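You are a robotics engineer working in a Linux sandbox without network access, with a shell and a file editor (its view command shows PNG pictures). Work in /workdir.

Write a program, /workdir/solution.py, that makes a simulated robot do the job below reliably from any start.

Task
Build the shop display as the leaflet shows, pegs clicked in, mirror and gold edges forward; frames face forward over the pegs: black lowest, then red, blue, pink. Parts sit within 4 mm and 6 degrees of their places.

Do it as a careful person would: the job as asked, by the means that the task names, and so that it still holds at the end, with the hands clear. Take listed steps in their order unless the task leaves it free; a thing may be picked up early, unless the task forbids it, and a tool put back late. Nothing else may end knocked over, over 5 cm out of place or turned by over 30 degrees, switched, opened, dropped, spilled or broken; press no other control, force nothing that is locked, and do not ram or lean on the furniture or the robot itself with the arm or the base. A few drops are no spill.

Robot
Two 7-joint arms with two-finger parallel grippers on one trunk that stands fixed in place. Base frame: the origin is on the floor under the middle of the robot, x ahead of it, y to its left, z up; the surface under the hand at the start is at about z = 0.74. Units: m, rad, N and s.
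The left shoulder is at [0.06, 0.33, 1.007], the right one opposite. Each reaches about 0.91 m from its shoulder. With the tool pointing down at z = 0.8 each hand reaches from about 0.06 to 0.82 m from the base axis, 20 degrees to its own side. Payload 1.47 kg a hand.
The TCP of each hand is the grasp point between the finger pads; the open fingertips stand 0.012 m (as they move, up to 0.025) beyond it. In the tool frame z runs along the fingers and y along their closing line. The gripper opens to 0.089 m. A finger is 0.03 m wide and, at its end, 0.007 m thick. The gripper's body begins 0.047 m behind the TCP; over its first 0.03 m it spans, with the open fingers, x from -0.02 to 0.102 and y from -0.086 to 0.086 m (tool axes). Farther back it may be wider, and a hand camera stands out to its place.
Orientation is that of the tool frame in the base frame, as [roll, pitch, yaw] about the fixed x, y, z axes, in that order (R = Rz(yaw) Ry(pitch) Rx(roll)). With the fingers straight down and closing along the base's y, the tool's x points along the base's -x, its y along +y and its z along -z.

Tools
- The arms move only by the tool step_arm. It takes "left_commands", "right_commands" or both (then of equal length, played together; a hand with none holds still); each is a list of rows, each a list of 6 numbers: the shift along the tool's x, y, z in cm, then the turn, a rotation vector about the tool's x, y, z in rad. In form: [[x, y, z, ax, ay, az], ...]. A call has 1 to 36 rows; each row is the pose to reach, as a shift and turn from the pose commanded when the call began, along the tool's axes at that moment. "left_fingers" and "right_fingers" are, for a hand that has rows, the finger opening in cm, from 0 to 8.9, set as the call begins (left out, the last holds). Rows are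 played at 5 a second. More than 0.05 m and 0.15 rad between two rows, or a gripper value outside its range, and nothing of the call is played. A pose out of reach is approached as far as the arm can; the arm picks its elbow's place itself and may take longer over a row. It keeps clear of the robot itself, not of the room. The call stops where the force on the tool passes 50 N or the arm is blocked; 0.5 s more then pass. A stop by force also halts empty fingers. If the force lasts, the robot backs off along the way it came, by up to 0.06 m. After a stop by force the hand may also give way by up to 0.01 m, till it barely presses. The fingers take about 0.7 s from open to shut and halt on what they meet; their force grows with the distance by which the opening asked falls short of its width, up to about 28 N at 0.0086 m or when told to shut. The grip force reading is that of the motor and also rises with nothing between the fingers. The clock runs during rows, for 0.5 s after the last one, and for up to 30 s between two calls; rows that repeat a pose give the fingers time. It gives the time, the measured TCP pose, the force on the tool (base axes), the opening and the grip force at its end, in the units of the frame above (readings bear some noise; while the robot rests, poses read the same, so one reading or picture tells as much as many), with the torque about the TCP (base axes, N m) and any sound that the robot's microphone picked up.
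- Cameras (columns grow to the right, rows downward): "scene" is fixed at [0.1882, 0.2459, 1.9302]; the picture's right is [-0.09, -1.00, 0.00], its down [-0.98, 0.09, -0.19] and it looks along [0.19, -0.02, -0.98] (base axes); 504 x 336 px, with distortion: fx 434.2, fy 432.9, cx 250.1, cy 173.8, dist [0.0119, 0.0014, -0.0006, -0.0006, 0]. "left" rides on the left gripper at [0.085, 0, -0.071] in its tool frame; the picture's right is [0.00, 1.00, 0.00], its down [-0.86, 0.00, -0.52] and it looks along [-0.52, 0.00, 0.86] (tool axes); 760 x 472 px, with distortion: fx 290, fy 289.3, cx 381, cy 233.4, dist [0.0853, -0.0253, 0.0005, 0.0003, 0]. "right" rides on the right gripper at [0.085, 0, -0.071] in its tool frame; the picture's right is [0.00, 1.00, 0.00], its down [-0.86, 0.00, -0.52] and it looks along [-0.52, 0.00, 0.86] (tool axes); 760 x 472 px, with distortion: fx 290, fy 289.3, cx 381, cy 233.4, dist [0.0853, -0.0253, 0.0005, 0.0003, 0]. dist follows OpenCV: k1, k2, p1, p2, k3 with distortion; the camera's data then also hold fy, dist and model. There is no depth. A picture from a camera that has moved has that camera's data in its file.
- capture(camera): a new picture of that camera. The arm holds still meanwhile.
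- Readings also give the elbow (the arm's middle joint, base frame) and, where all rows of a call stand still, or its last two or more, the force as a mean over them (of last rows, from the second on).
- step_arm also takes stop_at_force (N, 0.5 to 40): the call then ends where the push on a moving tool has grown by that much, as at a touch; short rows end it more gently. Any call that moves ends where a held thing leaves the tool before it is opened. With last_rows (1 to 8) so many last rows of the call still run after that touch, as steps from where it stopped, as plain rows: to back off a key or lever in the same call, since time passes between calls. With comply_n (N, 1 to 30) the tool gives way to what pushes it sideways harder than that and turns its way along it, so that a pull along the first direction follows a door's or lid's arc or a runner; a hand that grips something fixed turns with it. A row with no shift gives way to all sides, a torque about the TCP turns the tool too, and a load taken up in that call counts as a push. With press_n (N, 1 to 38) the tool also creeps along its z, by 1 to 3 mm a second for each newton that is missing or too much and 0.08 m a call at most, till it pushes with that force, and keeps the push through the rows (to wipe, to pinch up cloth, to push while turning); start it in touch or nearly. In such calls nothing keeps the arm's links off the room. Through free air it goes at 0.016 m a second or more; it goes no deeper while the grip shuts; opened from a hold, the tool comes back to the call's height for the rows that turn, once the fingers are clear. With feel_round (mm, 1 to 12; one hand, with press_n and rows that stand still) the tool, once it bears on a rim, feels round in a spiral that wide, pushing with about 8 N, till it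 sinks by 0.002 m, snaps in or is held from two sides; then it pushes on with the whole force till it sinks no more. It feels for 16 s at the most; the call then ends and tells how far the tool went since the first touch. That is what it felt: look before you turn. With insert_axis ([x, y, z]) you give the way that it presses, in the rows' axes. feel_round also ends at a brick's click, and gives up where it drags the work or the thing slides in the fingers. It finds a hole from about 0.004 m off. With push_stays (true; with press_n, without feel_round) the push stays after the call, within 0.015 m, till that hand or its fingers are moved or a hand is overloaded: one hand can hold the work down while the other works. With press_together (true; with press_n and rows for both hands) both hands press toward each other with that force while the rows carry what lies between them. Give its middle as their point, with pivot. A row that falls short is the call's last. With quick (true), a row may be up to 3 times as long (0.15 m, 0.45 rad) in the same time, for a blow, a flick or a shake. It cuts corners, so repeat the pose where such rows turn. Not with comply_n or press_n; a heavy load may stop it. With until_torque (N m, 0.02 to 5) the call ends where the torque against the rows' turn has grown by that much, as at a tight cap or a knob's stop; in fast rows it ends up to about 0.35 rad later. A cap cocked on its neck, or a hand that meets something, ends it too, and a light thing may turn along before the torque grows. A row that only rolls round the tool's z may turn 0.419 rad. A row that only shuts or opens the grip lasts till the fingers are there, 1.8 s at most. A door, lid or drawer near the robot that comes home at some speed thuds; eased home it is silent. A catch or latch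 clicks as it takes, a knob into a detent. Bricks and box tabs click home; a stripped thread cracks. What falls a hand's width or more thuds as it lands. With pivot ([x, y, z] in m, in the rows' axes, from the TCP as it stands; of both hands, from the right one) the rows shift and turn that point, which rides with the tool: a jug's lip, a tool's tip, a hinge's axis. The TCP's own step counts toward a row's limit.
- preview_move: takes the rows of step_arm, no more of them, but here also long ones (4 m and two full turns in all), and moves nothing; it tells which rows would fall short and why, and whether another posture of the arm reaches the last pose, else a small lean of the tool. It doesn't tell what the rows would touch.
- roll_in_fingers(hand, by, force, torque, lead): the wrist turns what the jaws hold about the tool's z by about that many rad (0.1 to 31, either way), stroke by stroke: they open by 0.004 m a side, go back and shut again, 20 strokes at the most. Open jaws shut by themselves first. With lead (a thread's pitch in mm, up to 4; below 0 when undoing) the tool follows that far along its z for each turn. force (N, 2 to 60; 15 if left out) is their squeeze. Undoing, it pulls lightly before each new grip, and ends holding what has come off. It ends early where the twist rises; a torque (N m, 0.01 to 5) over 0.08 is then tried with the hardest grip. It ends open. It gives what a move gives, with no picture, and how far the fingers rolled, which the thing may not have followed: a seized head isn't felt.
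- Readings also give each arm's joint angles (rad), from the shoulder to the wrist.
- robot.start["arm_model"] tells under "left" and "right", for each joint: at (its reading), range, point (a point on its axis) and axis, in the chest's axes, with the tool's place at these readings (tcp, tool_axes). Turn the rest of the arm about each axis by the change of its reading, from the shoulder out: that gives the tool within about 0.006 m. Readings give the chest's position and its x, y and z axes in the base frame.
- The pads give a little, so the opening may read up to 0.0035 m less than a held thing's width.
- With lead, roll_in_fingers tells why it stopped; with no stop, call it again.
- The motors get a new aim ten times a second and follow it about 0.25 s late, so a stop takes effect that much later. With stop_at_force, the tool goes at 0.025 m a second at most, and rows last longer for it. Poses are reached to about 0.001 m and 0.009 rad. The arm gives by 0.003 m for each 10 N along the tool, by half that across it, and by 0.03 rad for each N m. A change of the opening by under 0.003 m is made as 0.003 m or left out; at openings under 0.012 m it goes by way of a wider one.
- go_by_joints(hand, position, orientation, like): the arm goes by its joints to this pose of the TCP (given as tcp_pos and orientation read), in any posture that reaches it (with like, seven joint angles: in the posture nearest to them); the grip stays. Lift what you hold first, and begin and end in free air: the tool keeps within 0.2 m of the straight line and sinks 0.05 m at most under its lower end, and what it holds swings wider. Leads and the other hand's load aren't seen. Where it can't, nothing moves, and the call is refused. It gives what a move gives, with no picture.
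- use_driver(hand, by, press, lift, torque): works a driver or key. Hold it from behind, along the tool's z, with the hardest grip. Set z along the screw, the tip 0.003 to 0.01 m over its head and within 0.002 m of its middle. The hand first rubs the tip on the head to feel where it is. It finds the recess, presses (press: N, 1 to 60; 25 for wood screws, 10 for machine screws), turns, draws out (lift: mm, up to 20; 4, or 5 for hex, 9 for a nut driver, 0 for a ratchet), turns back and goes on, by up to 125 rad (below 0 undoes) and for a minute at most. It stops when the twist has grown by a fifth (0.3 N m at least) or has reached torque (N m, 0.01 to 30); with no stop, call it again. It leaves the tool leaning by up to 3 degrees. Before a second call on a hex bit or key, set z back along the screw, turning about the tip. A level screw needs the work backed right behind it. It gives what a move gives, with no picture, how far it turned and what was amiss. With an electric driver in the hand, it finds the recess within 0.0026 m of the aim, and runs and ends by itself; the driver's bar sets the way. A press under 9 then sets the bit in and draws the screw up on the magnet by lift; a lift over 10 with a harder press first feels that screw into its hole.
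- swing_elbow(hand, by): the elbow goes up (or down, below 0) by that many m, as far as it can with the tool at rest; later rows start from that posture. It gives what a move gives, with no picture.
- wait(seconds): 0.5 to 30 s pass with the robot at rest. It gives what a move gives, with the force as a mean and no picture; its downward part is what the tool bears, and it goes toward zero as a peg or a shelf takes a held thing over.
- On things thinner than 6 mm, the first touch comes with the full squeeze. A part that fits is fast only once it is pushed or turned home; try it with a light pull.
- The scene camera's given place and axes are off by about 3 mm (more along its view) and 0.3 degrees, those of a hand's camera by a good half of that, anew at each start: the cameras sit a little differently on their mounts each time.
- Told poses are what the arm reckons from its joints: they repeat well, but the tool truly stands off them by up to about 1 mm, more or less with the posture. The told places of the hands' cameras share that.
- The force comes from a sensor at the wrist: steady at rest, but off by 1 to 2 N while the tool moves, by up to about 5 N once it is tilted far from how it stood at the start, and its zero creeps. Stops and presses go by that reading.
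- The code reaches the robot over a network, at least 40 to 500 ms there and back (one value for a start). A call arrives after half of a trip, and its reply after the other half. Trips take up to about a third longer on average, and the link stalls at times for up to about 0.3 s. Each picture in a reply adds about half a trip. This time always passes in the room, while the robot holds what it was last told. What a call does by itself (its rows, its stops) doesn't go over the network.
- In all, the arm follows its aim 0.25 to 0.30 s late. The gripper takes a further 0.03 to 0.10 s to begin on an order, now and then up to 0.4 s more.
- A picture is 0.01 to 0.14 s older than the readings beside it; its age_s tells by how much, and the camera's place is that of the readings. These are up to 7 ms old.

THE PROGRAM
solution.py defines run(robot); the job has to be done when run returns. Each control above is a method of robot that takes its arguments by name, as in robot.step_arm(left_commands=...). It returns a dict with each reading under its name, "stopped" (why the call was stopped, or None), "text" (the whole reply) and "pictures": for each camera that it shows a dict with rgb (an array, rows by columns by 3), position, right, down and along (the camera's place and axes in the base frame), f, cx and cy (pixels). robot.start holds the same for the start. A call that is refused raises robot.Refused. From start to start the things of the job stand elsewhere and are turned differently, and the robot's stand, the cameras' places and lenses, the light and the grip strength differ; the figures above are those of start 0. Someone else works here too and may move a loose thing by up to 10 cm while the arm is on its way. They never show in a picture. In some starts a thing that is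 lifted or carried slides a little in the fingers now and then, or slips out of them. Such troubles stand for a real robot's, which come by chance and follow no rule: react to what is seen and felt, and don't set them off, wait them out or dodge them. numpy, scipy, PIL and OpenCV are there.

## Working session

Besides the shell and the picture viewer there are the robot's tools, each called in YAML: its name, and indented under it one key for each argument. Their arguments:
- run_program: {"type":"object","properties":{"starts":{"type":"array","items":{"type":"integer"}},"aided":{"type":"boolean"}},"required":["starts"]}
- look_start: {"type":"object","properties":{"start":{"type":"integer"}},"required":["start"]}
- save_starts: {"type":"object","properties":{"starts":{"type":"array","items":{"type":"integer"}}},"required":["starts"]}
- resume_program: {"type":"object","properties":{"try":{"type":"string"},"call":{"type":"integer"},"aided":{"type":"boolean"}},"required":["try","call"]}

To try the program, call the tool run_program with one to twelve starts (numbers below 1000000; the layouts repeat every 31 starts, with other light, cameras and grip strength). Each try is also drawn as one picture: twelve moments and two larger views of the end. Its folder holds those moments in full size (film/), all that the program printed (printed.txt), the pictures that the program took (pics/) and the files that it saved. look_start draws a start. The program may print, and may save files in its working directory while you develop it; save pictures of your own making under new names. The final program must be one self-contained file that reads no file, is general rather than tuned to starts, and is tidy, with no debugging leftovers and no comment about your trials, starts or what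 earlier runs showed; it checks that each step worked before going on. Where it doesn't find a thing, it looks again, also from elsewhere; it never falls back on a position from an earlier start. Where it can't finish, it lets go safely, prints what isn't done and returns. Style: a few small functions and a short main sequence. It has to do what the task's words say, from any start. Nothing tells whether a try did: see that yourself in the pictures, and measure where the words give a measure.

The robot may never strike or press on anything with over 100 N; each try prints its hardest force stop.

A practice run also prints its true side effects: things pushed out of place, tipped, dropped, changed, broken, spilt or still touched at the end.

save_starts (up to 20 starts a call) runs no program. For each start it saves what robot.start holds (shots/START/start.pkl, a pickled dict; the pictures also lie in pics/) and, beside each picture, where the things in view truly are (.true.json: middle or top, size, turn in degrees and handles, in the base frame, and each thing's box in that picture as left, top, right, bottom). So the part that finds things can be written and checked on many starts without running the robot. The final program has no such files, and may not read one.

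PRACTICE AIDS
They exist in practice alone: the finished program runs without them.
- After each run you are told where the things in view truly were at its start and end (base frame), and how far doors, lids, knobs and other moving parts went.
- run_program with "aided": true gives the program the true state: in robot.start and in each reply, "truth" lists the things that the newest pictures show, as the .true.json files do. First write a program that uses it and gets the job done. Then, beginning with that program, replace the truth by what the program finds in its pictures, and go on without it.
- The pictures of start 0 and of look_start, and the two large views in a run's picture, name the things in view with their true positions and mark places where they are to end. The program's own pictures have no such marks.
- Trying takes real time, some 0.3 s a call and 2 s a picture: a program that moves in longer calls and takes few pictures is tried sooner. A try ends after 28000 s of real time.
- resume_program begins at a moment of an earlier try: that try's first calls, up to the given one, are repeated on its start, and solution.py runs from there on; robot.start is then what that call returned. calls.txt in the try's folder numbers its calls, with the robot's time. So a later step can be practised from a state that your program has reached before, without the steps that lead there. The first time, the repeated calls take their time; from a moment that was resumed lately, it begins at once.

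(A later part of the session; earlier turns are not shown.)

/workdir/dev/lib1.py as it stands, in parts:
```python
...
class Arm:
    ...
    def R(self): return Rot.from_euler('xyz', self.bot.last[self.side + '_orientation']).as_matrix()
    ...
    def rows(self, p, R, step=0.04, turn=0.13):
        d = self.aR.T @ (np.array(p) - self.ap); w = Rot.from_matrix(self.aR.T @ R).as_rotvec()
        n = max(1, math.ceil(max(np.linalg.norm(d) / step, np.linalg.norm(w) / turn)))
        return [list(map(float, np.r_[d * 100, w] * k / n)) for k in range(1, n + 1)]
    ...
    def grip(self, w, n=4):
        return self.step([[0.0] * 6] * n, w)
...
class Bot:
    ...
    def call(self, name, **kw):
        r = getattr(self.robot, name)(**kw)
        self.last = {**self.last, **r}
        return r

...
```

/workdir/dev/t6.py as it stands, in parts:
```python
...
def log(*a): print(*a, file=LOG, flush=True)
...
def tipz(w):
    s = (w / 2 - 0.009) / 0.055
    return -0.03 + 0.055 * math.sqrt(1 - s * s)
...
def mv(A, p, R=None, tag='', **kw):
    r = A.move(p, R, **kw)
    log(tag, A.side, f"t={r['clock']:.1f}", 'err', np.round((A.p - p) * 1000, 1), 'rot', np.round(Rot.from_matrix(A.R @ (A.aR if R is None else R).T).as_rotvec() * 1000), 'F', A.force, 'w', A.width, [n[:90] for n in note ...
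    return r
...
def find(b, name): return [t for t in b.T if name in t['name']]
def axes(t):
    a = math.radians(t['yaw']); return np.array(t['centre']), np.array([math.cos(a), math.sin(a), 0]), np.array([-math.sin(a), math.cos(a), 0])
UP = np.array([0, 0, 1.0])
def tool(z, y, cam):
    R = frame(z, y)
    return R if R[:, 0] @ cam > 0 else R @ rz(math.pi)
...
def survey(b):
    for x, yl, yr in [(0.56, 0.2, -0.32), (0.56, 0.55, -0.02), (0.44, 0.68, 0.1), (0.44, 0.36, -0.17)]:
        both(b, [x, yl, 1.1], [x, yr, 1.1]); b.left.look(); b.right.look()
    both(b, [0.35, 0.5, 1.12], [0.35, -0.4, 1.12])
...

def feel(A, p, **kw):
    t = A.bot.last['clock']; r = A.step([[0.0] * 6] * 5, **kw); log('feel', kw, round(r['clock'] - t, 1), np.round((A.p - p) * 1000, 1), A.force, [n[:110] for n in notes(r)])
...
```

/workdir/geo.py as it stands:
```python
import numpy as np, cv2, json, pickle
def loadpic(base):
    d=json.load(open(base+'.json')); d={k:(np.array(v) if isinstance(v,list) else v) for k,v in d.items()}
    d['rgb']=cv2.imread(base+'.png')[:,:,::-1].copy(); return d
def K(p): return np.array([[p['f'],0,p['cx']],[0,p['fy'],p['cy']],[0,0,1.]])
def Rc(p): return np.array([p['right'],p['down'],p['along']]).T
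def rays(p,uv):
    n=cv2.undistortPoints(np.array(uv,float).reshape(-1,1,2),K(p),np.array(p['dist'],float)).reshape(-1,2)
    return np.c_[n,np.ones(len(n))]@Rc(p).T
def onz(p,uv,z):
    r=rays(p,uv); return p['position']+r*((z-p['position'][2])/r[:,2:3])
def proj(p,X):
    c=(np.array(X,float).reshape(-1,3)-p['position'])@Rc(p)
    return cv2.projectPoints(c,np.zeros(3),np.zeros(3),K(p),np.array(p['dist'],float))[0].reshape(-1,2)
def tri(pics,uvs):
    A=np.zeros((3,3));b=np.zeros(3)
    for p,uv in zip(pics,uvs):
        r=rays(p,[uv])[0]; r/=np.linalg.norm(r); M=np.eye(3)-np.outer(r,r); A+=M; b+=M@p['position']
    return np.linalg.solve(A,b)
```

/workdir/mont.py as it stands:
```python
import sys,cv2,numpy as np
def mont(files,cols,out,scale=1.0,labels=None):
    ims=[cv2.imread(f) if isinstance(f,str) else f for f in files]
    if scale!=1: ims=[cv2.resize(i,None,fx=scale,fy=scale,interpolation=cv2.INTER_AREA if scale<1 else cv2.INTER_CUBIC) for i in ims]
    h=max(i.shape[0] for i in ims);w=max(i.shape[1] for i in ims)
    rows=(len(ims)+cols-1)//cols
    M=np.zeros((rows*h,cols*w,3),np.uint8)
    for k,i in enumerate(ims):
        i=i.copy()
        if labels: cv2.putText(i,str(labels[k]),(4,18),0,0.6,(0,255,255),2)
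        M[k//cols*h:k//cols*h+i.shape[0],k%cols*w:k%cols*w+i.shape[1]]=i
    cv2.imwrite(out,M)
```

```bash
cd /workdir; f(){ echo "=== $1"; grep -v "^survey\|^jump" runs/010_start$1/log.txt | cut -c1-$2; }; f 4 260 | sed -n 19,26p;  f 14 260 | sed -n 5,11p; f 5 260 | sed -n 3,22p | grep -v "^look"; f 21 240 | grep -v "^fix" | sed -n 22,44p
```

```text
 right t=38.3 err [ 0.1 -0.5  0.1] rot [-0.  2.  0.] F [-0.1 -0.2  0.2] w 0.0268 []
 right t=40.0 err [ 0.3 -0.1 -0.2] rot [-0.  2.  0.] F [0.3 0.  0.2] w 0.0268 []
open [12.6 -1.3 63.4] [0.444, -0.125, 0.763] -89.0 0
grip right 0 0.0152 28.0 [0.3 0.2 0.6] []
shut [13.1 -3.2 63.1] [0.442, -0.125, 0.764] -90.0 1
 right t=44.1 err [-0.3 -0.1 -0.5] rot [ 1.  2. -2.] F [ 0.2 -0.2 -0.1] w 0.0 ['stopped in row 2 (right hand): the held thing left the tool; the commanded pose is now the']
up [-61.  -24.1  70.5] [0.421, -0.15, 0.753] -105.0 72
 right t=46.2 err [0.4 0.  0. ] rot [2. 2. 1.] F [0.1 0.1 0. ] w 0.0 []
 right t=24.1 err [0.1 0.6 0.1] rot [-1.  1.  4.] F [0.  0.1 0. ] w 0.0168 []
open [34.   2.7 42.7] [0.492, -0.098, 0.763] -71.0 0
grip right 0 0.0052 26.4 [0. 0. 0.] []
shut [33.3  4.7 42.2] [0.494, -0.098, 0.764] -75.0 1
 right t=27.4 err [0.4 0.2 0.7] rot [-2. -1.  2.] F [ 0.1 -0.1  0. ] w 0.0 ['stopped in row 2 (right hand): the held thing left the tool; the commanded pose is now the']
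up [  6.2 -16.7 119.3] [0.483, -0.131, 0.747] -113.0 90
 right t=29.0 err [ 0.4 -0.5 -0.6] rot [-2.  1.  2.] F [ 0.3 -0.1  0. ] w 0.0 []
 right t=26.1 err [1.1 0.2 0.3] rot [ 3.  2. -4.] F [-0.4 -0.3  0.3] w 0.03 []
at right t=27.6 err [-1.7  5.9 12. ] rot [21.  2.  5.] F [-12.9   0.5  19.1] w 0.032 []
grip right 0.0 0.0 20.7 [-16.5   6.   22.2] []
 right t=32.0 err [-0.   0.6  0.1] rot [ 2. -1. -2.] F [-0.2 -0.2  0.2] w 0.0 []
 left t=45.4 err [ 0.2  0.8 -0.1] rot [ 0. -0. -2.] F [0.  0.2 0.4] w 0.0248 []
take left t=46.9 err [ 0.4  0.5 -0.5] rot [ 0.  1. -3.] F [-0.1 -0.2  0.6] w 0.0248 []
grip left 0 0.0 22.8 [-0.1 -0.1  0.4] []
grip right 0.03 0.03 0.1 [-0.2 -0.1  0. ] []
 left t=51.0 err [-0.2  0.4 -0.4] rot [ 0. -2. -1.] F [ 0.  -0.3  0.3] w 0.0 []
 left t=59.2 err [-0.2  0.9 -0.5] rot [0. 1. 3.] F [ 0.2 -0.2  0.2] w 0.0 []
 left t=60.1 err [0.2 0.3 0.4] rot [ 1. -2.  3.] F [ 0.1 -0.3  0.3] w 0.0 []
down left t=62.8 err [-0.4  0.1  0.1] rot [0. 1. 3.] F [-0.2  0.   0.3] w 0.0 []
feel {'press_n': 38, 'feel_round': 2} 17.5 [-1.8  0.9 24.1] [ 0.9 -1.3  7. ] ['the left tool went since the first touch: [-0.0023, 0.0002, 0.0]']
 left t=48.7 err [0.5 0.6 0. ] rot [-6. -4. -0.] F [ 0.3 -0.1  0. ] w 0.0201 []
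look left [0.4886 0.0724 0.9265] [([0.494, 0.338, 0.819], -4.0, 0), ([0.47, 0.071, 0.823], 0.0, 0)]
 left t=50.4 err [ 0.3  0.3 -0.2] rot [-6. -2. -2.] F [ 0.1 -0.2  0.1] w 0.0201 []
 left t=52.8 err [ 0.   0.2 -0.7] rot [1. 3. 3.] F [ 0.2 -0.1  0.1] w 0.0201 []
look left [0.5    0.2502 1.0793] [([0.461, 0.149, 0.75], -90.0, 0)]
 left t=57.2 err [ 0.2 -0.1 -0.2] rot [ 1. -2.  0.] F [ 0.2 -0.2  0.4] w 0.0201 []
look left [0.5122 0.3366 0.9534] [([0.494, 0.338, 0.819], -4.0, 0), ([0.47, 0.07, 0.823], 0.0, 0)]
 left t=58.6 err [ 0.  -0.  -0.3] rot [-0.  0.  2.] F [0.2 0.7 0.4] w 0.0201 []
look left [0.512  0.3367 0.8933] [([0.494, 0.338, 0.819], -4.0, 0), ([0.47, 0.07, 0.823], 0.0, 0)]
at left t=60.3 err [-0.4 -0.6 -0.1] rot [ 0. -0.  0.] F [ 0.2 -0.4  0.1] w 0.0201 []
grip left 0.0 0.0051 26.5 [-0.3  0.1  0.2] []
look left [0.5124 0.336  0.8437] [([0.494, 0.338, 0.819], -4.0, 0), ([0.47, 0.07, 0.823], 0.0, 0)]
 left t=63.3 err [ -0.7  -0.2 -36.3] rot [-0. -6.  0.] F [ 0.2 -0.2 -0.3] w 0.0 ['stopped in row 5 (left hand): the held thing left the tool; the commanded pose is now the ']
 left t=66.3 err [0.8 0.4 0.3] rot [-1.  2.  2.] F [0.3 0.1 0.4] w 0.0 []
look left [0.4898 0.2274 0.9339] [([0.493, 0.338, 0.819], -4.0, 0), ([0.47, 0.07, 0.823], 0.0, 0)]
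 left t=68.0 err [0.7 0.3 0.2] rot [-1.  2.  1.] F [ 0.2 -0.2  0.3] w 0.0 []
   -> [-0.5 -0.8  0.1] [-1. -0.  1.]
   -> [-0.3  0.6  0.2] [-1. -0.  1.]
   -> [ 0.7  0.  -0.9] [-1. -0.  1.]
look left [0.4897 0.227  0.8627] [([0.493, 0.338, 0.819], -4.0, 0), ([0.47, 0.07, 0.823], 0.0, 0)]
insert left t=73.4 err [0.6 0.  0.2] rot [-1.  2.  1.] F [0.1 0.  0.5] w 0.0 []
look left [0.4896 0.227  0.8438] [([0.493, 0.338, 0.819], -4.0, 0), ([0.47, 0.07, 0.823], 0.0, 0)]
grip left 0.02 0.0201 0.1 [0.1 0.  0.4] []
```

```bash
cd /workdir; f(){ echo "=== $1"; grep -v "^survey\|^jump" runs/010_start$1/log.txt | cut -c1-$2; }; for s in 21 30 6; do f $s 210 | grep "^===\|^insert\|^comply\|^feel\|^slide\|   ->" | sed 's/stopped in row/stop/; s/(left hand): the force on the tool changed.*//' | awk '/->/{n++; if(n%3!=0) next} {print}'; done; grep -c . runs/010_start21/log.txt; grep "^jump" runs/010_start30/log.txt | cut -c1-150; grep -B1 -A3 "grip left 0.0 " runs/010_start21/log.txt | grep -v "^--" | grep "^look" | head -0; python3 - <<'E'
import re
L=open('/workdir/runs/010_start21/log.txt').read().split('\n')
on=False
for l in L:
    if l.startswith('grip left 0.0 '): on=True; print(l)
    elif l.startswith('grip'): on=False
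    elif on and l.startswith('look'):
        import numpy as np
        p=np.array(list(map(float,re.search(r'\[([^\]]*)\]',l).group(1).split()))); T=eval(l[l.index('[(' ):]) if '[(' in l else []
        if T:
            t=min(T,key=lambda t:np.linalg.norm(np.array(t[0])-p)); print('   ',np.round((np.array(t[0])-p)*1000),t[1:],end='')
E
```

```text
=== 21
   -> [ 0.2 -0.4  0.2] [ 7. -2. -4.]
insert left t=38.2 err [-2.8 -1.3  9.6] rot [ 6. -3. -1.] F [-1.1 -0.2  0.1] w 0.0048 ['stop 11 
feel {'press_n': 12, 'feel_round': 3} 7.6 [-3.2 -0.7 -1.1] [-1.3 -0.4  1.1] ['the left tool went since the first touch: [0.0001, 0.0006, -0.0066]', 'stop 5 (left hand): it sank and bears again, or is 
   -> [ 0.7  0.  -0.9] [-1. -0.  1.]
insert left t=73.4 err [0.6 0.  0.2] rot [-1.  2.  1.] F [0.1 0.  0.5] w 0.0 []
slide left t=99.1 err [ 0.4 -0.1  0.4] rot [ 0.  2. -1.] F [-0.1 -0.1 -0.2] w 0.0479 []
   -> [ 0.   0.1 -0.5] [-0. -8. -1.]
insert left t=103.7 err [-0.4 -0.7  1.4] rot [-10.   2.  -5.] F [-2.   0.4  3.7] w 0.0479 []
slide left t=126.8 err [-0.2 -0.2 -0.5] rot [ 2. -2. -0.] F [ 0.3 -0.1  0.3] w 0.0 []
   -> [-0.3 -0.3 -0.2] [ 2. -2. -0.]
insert left t=131.4 err [0.1 0.4 0.1] rot [ 2. -2. -0.] F [ 0.3 -0.3  0. ] w 0.0 []
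slide left t=154.2 err [ 0.2 -0.5  0.5] rot [2. 2. 2.] F [ 0.4 -0.4 -0.5] w 0.0479 []
   -> [-0.3  0.2  0.1] [-9. -7. -7.]
insert left t=158.9 err [-0.8 -1.   2. ] rot [-7. -1. -3.] F [-1.2  0.1  2.7] w 0.0479 []
slide left t=181.4 err [-0.6  0.2  0.1] rot [ 4. -4. -1.] F [ 0.5 -0.2 -0.4] w 0.0479 []
   -> [0.3 0.2 0.2] [-5. -2. -3.]
insert left t=186.4 err [-0.5 -0.3  0.5] rot [-3. -0. -2.] F [-0.7 -0.5  0.5] w 0.0479 []
   -> [ 0.6  0.5 -0.3] [-2. -9. -5.]
insert left t=220.5 err [-0.1 -0.1  0.3] rot [-3.  1. -1.] F [-0.5  0.2 -0.6] w 0.0041 []
   -> [-0.8  0.1  0.4] [-2.  1.  5.]
insert left t=247.3 err [1.5 1.3 8.1] rot [-24.  -6.   3.] F [-0.9  1.9 10.8] w 0.0119 []
feel {'press_n': 12, 'feel_round': 3} 17.1 [1.6 3.9 2.3] [-0.4  1.7  7.5] ['the left tool went since the first touch: [0.0, 0.0026, -0.0016]']
=== 30
   -> [0.8 0.4 0.3] [ 0. -0. -2.]
comply left t=50.5 err [-2.9 -0.3  8.6] rot [  1. -16.   0.] F [-3.2  1.2 13. ] w 0.0047 []
feel {'press_n': 12, 'feel_round': 3} 3.4 [-0.5  0.8 -0.5] [-0.5  0.  -0.7] ['the left tool went since the first touch: [0.0024, 0.001, -0.0063]', 'stop 5 (left hand): it sank and bears again, or is h
=== 6
   -> [ 0.4 -0.6  0.5] [4. 2. 1.]
insert left t=34.6 err [-0.1 -0.7 14.7] rot [4. 2. 1.] F [-0.4  0.1  0. ] w 0.0048 ['stop 5 
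feel {'press_n': 12, 'feel_round': 3} 3.2 [-1.5 -0.2  0.3] [0.5 0.4 0.9] ['the left tool went since the first touch: [-0.0011, 0.0004, -0.01]', 'stop 5 (left hand): it sank and bears again, or is held
   -> [ 0.1 -0.1  0.4] [ 6. -2. -4.]
insert left t=74.7 err [ 0.  -0.3 13.7] rot [ 6. -2. -4.] F [-0.5  0.2 -0.2] w 0.0048 ['stop 6 
feel {'press_n': 12, 'feel_round': 3} 3.2 [-1.3 -0.6 -0.4] [1.7 0.1 0.1] ['the left tool went since the first touch: [-0.001, -0.0001, -0.0097]', 'stop 5 (left hand): it sank and bears again, or is he
229
jump [-0.0003  0.0011 -0.0003] left [ 0.76 -0.05 -0.91  1.84 -0.04  1.34  2.96] [0.] []
jump [-0.0004  0.0001 -0.001 ] left [ 1.03  0.05 -0.73  1.76  0.03  1.35 -2.88] [0.] []
jump [-0.0003 -0.0001 -0.0003] left [ 0.63  0.02 -0.9   1.79  0.02  1.34  2.81] [0.] []
grip left 0.0 0.0051 27.4 [-0.3  0.4  0. ] []
    [-18.   2. -25.] (-4.0, 0)    [-18.   1. -24.] (0.0, 0)    [-18.   0. -25.] (0.0, 1)    [-18.   0. -25.] (0.0, 3)    [-18.  -0. -24.] (0.0, 1)grip left 0.0 0.0051 26.5 [-0.3  0.1  0.2] []
    [-18.   2. -25.] (-4.0, 0)    [   3.  111. -115.] (-4.0, 0)    [  3. 111. -44.] (-4.0, 0)    [  3. 111. -25.] (-4.0, 0)grip left 0.0 0.0479 27.3 [ 0.5 -0.2  0.2] []
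    [  0.   0. -14.] (-74.0, 0)    [  0.   1. -15.] (-90.0, 0)    [  0.  -0. -14.] (-90.0, 0)    [ -1.  -0. -14.] (-90.0, 2)grip left 0.0 0.0479 28.3 [0.6 0.  0.4] []
    [ -1.  -0. -14.] (-74.0, 0)    [  0.  -0. -21.] (-90.0, 0)    [ -1.  -4. -46.] (-90.0, 19)    [ -1.  -4. -34.] (-90.0, 19)grip left 0.0 0.0479 27.8 [ 0.6 -0.1 -0.2] []
    [ -0.  -1. -14.] (-74.0, 0)    [  0.  -1. -14.] (-90.0, 0)    [  0.  -1. -14.] (-91.0, 1)    [ -0.  -1. -14.] (-90.0, 1)grip left 0.0 0.0479 28.0 [ 0.4 -0.3  0.3] []
    [ -0.  -0. -14.] (-74.0, 0)    [ -0.  -1. -15.] (-90.0, 0)    [ -0.  -0. -14.] (-90.0, 0)    [ -0.   0. -14.] (-90.0, 3)grip left 0.0 0.0041 25.9 [ 0.9 -0.5  0.2] []
    [ -0.  -0. -55.] (-2.0, 0)    [ -0.   0. -55.] (-90.0, 0)    [  0.  -1. -55.] (-90.0, 0)    [ -1.   0. -55.] (-90.0, 0)grip left 0.0 0.0119 27.7 [ 0.4 -0.4  0.6] []
    [  0.  -0. -23.] (-2.0, 0)    [  0.   0. -23.] (-90.0, 0)    [ -0.  -1. -22.] (-90.0, 0)    [ -1.  -1. -22.] (-90.0, 5)    [  0.  -1. -22.] (-90.0, 5)
```

```bash
cd /workdir; python3 -c "
from mont import mont
import glob,cv2
f=sorted(glob.glob('runs/010_start6/pics/*left.png'))[-3:]+sorted(glob.glob('runs/010_start4/pics/*right.png'))[-10:-9]+sorted(glob.glob('runs/010_start4/pics/*right.png'))[-1:]+sorted(glob.glob('runs/010_start14/pics/*right.png'))[-11:-10]
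print(f)
im=[cv2.imread(x)[::-1,::-1] for x in f]
mont(im,3,'view/a.png',0.85,None)
"
```

```text
['runs/010_start6/pics/084_left.png', 'runs/010_start6/pics/086_left.png', 'runs/010_start6/pics/088_left.png', 'runs/010_start4/pics/039_right.png', 'runs/010_start4/pics/068_right.png', 'runs/010_start14/pics/032_right.png']
```

View /workdir/view/a.png

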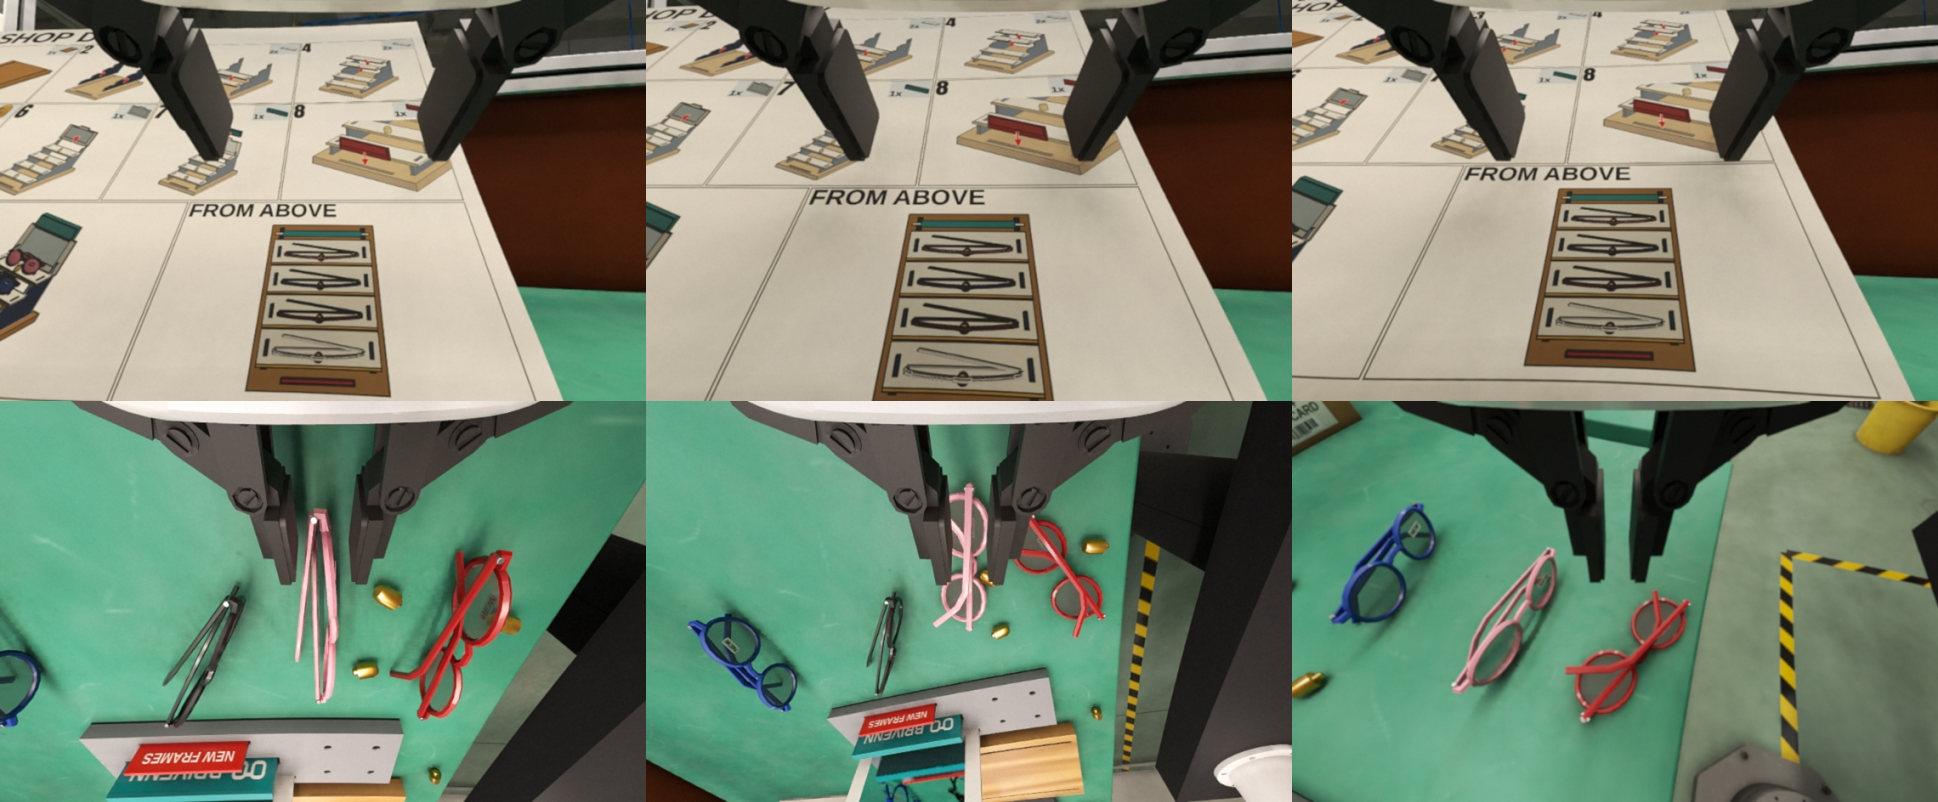

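```bash
cd /workdir; python3 - <<'E'
from geo import *
p=loadpic('runs/010_start6/pics/088_left')
im=cv2.undistort(p['rgb'][:,:,::-1].copy(),K(p),np.array(p['dist'],float))[::-1,::-1].copy()
g=im.astype(float); m=((g[...,2]-g[...,0])>45)&(g[...,2]<170); m[:205]=0; m[:,500:]=0; m[:,:250]=0
pts=np.argwhere(m)[:,::-1].astype('f4'); h=cv2.convexHull(pts); q=cv2.approxPolyDP(h,4,True).reshape(-1,2); print(q)
q=q[np.argsort(np.arctan2(*(q-q.mean(0)).T[::-1]))]
S=5; dst=np.array([[0,0],[196,0],[196,256],[0,256]],'f4')*S+20
H=cv2.getPerspectiveTransform(q.astype('f4'),dst); o=cv2.warpPerspective(im,H,(196*S+40,256*S+40),flags=cv2.INTER_CUBIC)
for k in range(4):
    for X,c in ((-76+50*k-11,(0,0,255)),(-76+50*k,(255,0,0))):
        y=int((128-X)*S+20); cv2.line(o,(0,y),(170,y),c,1); cv2.line(o,(420,y),(470,y),c,1); cv2.line(o,(900,y),(1020,y),c,1)
cv2.imwrite('view/a.png',o)
E
```

```text
[[468. 427.]
 [279. 420.]
 [315. 223.]
 [444. 223.]]
```

View /workdir/view/a.png

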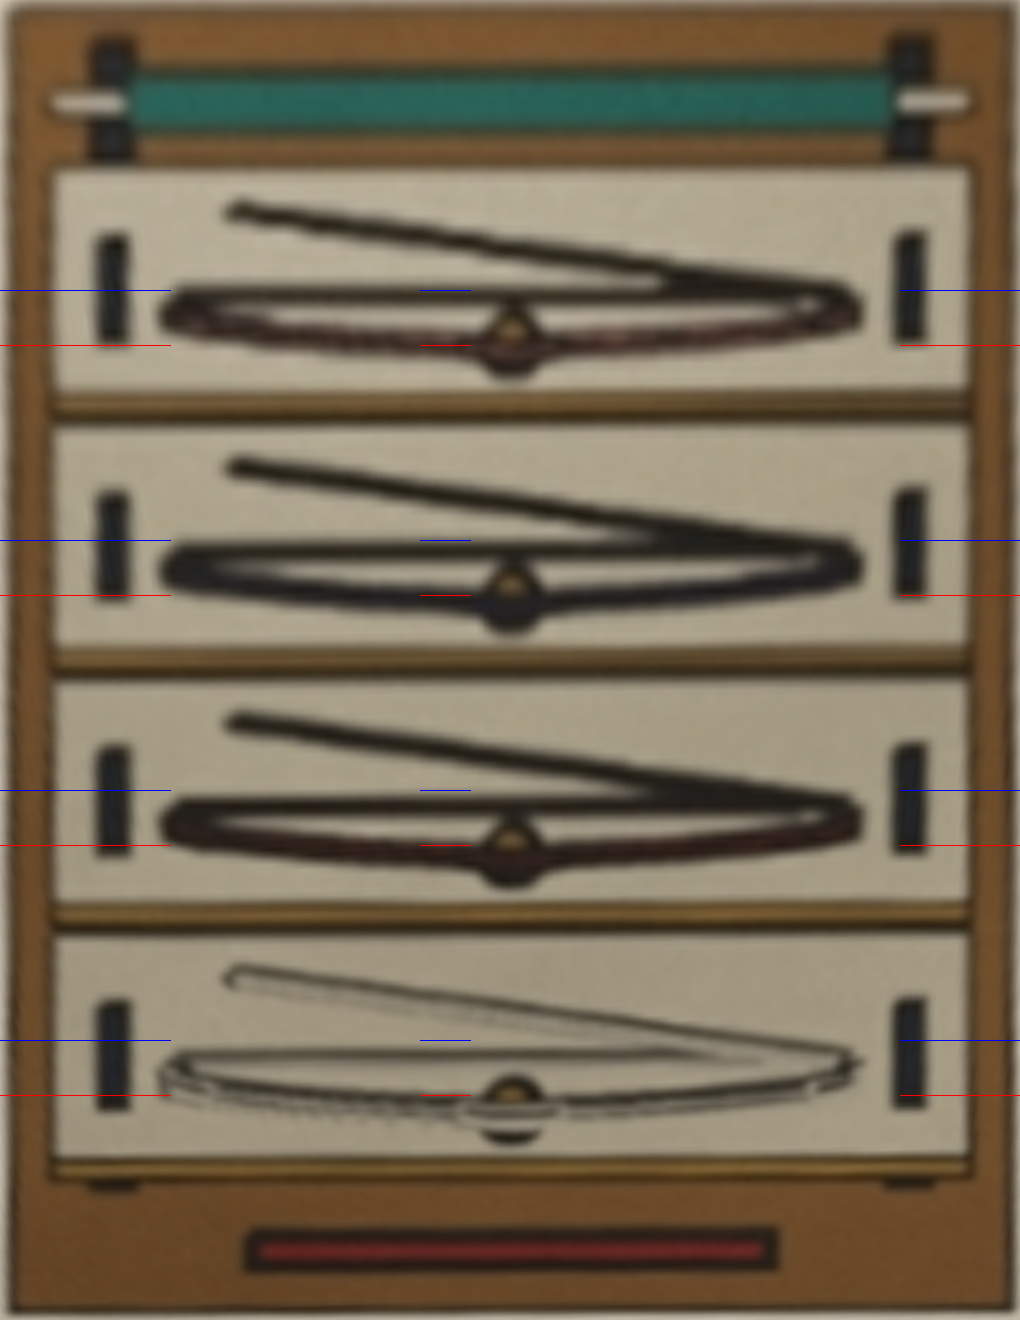

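```bash
cd /workdir
python3 - <<'E'
t=open('dev/t6.py').read()
head=t[:t.index('def feel(')]
body='''
def cycle(b, A, t, tip, R, w, opening):
    name = t['name']; ref = [np.array(t['centre'])]
    def see(tag):
        T = [x for x in A.bot.call('capture', camera=A.side)['truth'] if x['name'] == name]
        if not T: log(tag, 'unseen', A.width); return None
        x = min(T, key=lambda x: np.linalg.norm(np.array(x['centre']) - (A.p + off if A.width > 0.002 and tag != 'end' else ref[0])))
        log('S', tag, f"t={b.last['clock']:.1f}", np.round((np.array(x['centre']) - A.p) * 1000), x['centre'], x['yaw'], x['tilt'], A.width); return x
    p = tip - R[:, 2] * tipz(w); off = ref[0] - p
    log('CYCLE', name, t['centre'], t['yaw'])
    mv(A, [*A.ap[:2], 1.04]); mv(A, [*p[:2], 1.0], R, fingers=opening); mv(A, p + UP * 0.08, R)
    mv(A, p, R, step=0.02); see('open'); grip(A, 0)
    if A.width > 0.002:
        for tag, q, step in (('3cm', p + UP * 0.03, 0.005), ('20cm', p + UP * 0.2, 0.025), ('away', p + UP * 0.2 + [-0.05, -0.15 if A is b.left else -0.1, 0], 0.03), ('back', p + UP * 0.03, None)):
            if step is None: r = mv(A, p + UP * 0.2, R); r = r if r['stopped'] else mv(A, q, R, step=0.03)
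            else: r = mv(A, q, R, step=step)
            if r['stopped']: log('LOST at', tag, np.round((A.p - p) * 1000), r['stopped'][:30]); break
            see(tag)
        else: mv(A, p, R, 'down', step=0.005, stop_at_force=4)
    grip(A, opening); mv(A, A.ap + UP * 0.1, R); x = see('end')
    return x or t
def run(robot):
    b = Bot(robot); b.T = robot.start['truth']; s = int(os.getcwd().split('start')[-1])
    survey(b)
    reach = lambda t, y: np.hypot(t['centre'][0] - 0.06, t['centre'][1] - y)
    S = [t for t in find(b, 'shelf') if reach(t, 0.33) < 0.63]; F = [t for t in find(b, 'frame') if reach(t, -0.33) < 0.63]; P = [t for t in find(b, 'side') if reach(t, 0.33) < 0.63]
    for k in range(13):
        kind = 'PFSPF'[(k + s) % 5]; L = {'P': P, 'F': F, 'S': S}[kind]
        L[:] = [t for t in L if t['tilt'] < 8]
        if not L: continue
        t = L[0]; c, a, n = axes(t)
        if kind == 'P': L[0] = cycle(b, b.left, t, c + a * 0.024 - UP * 0.035, tool(-UP, n, [-1, 0, 0]), 0.005, 0.02)
        if kind == 'S': L[0] = cycle(b, b.left, t, c - UP * 0.0115, tool(-UP, n, [0, -1, 0]), 0.048, 0.064)
        if kind == 'F': L[0] = cycle(b, b.right, t, c + n * 0.004 - UP * 0.015, tool(-UP, n, [0, 1, 0]), 0.024, 0.04)
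'''
open('dev/t7.py','w').write(head+body)
E
cat dev/lib1.py dev/kin.py dev/t7.py > solution.py; python3 -c "
import ast;ast.parse(open('/workdir/solution.py').read())"
```

```text
(no output)
```

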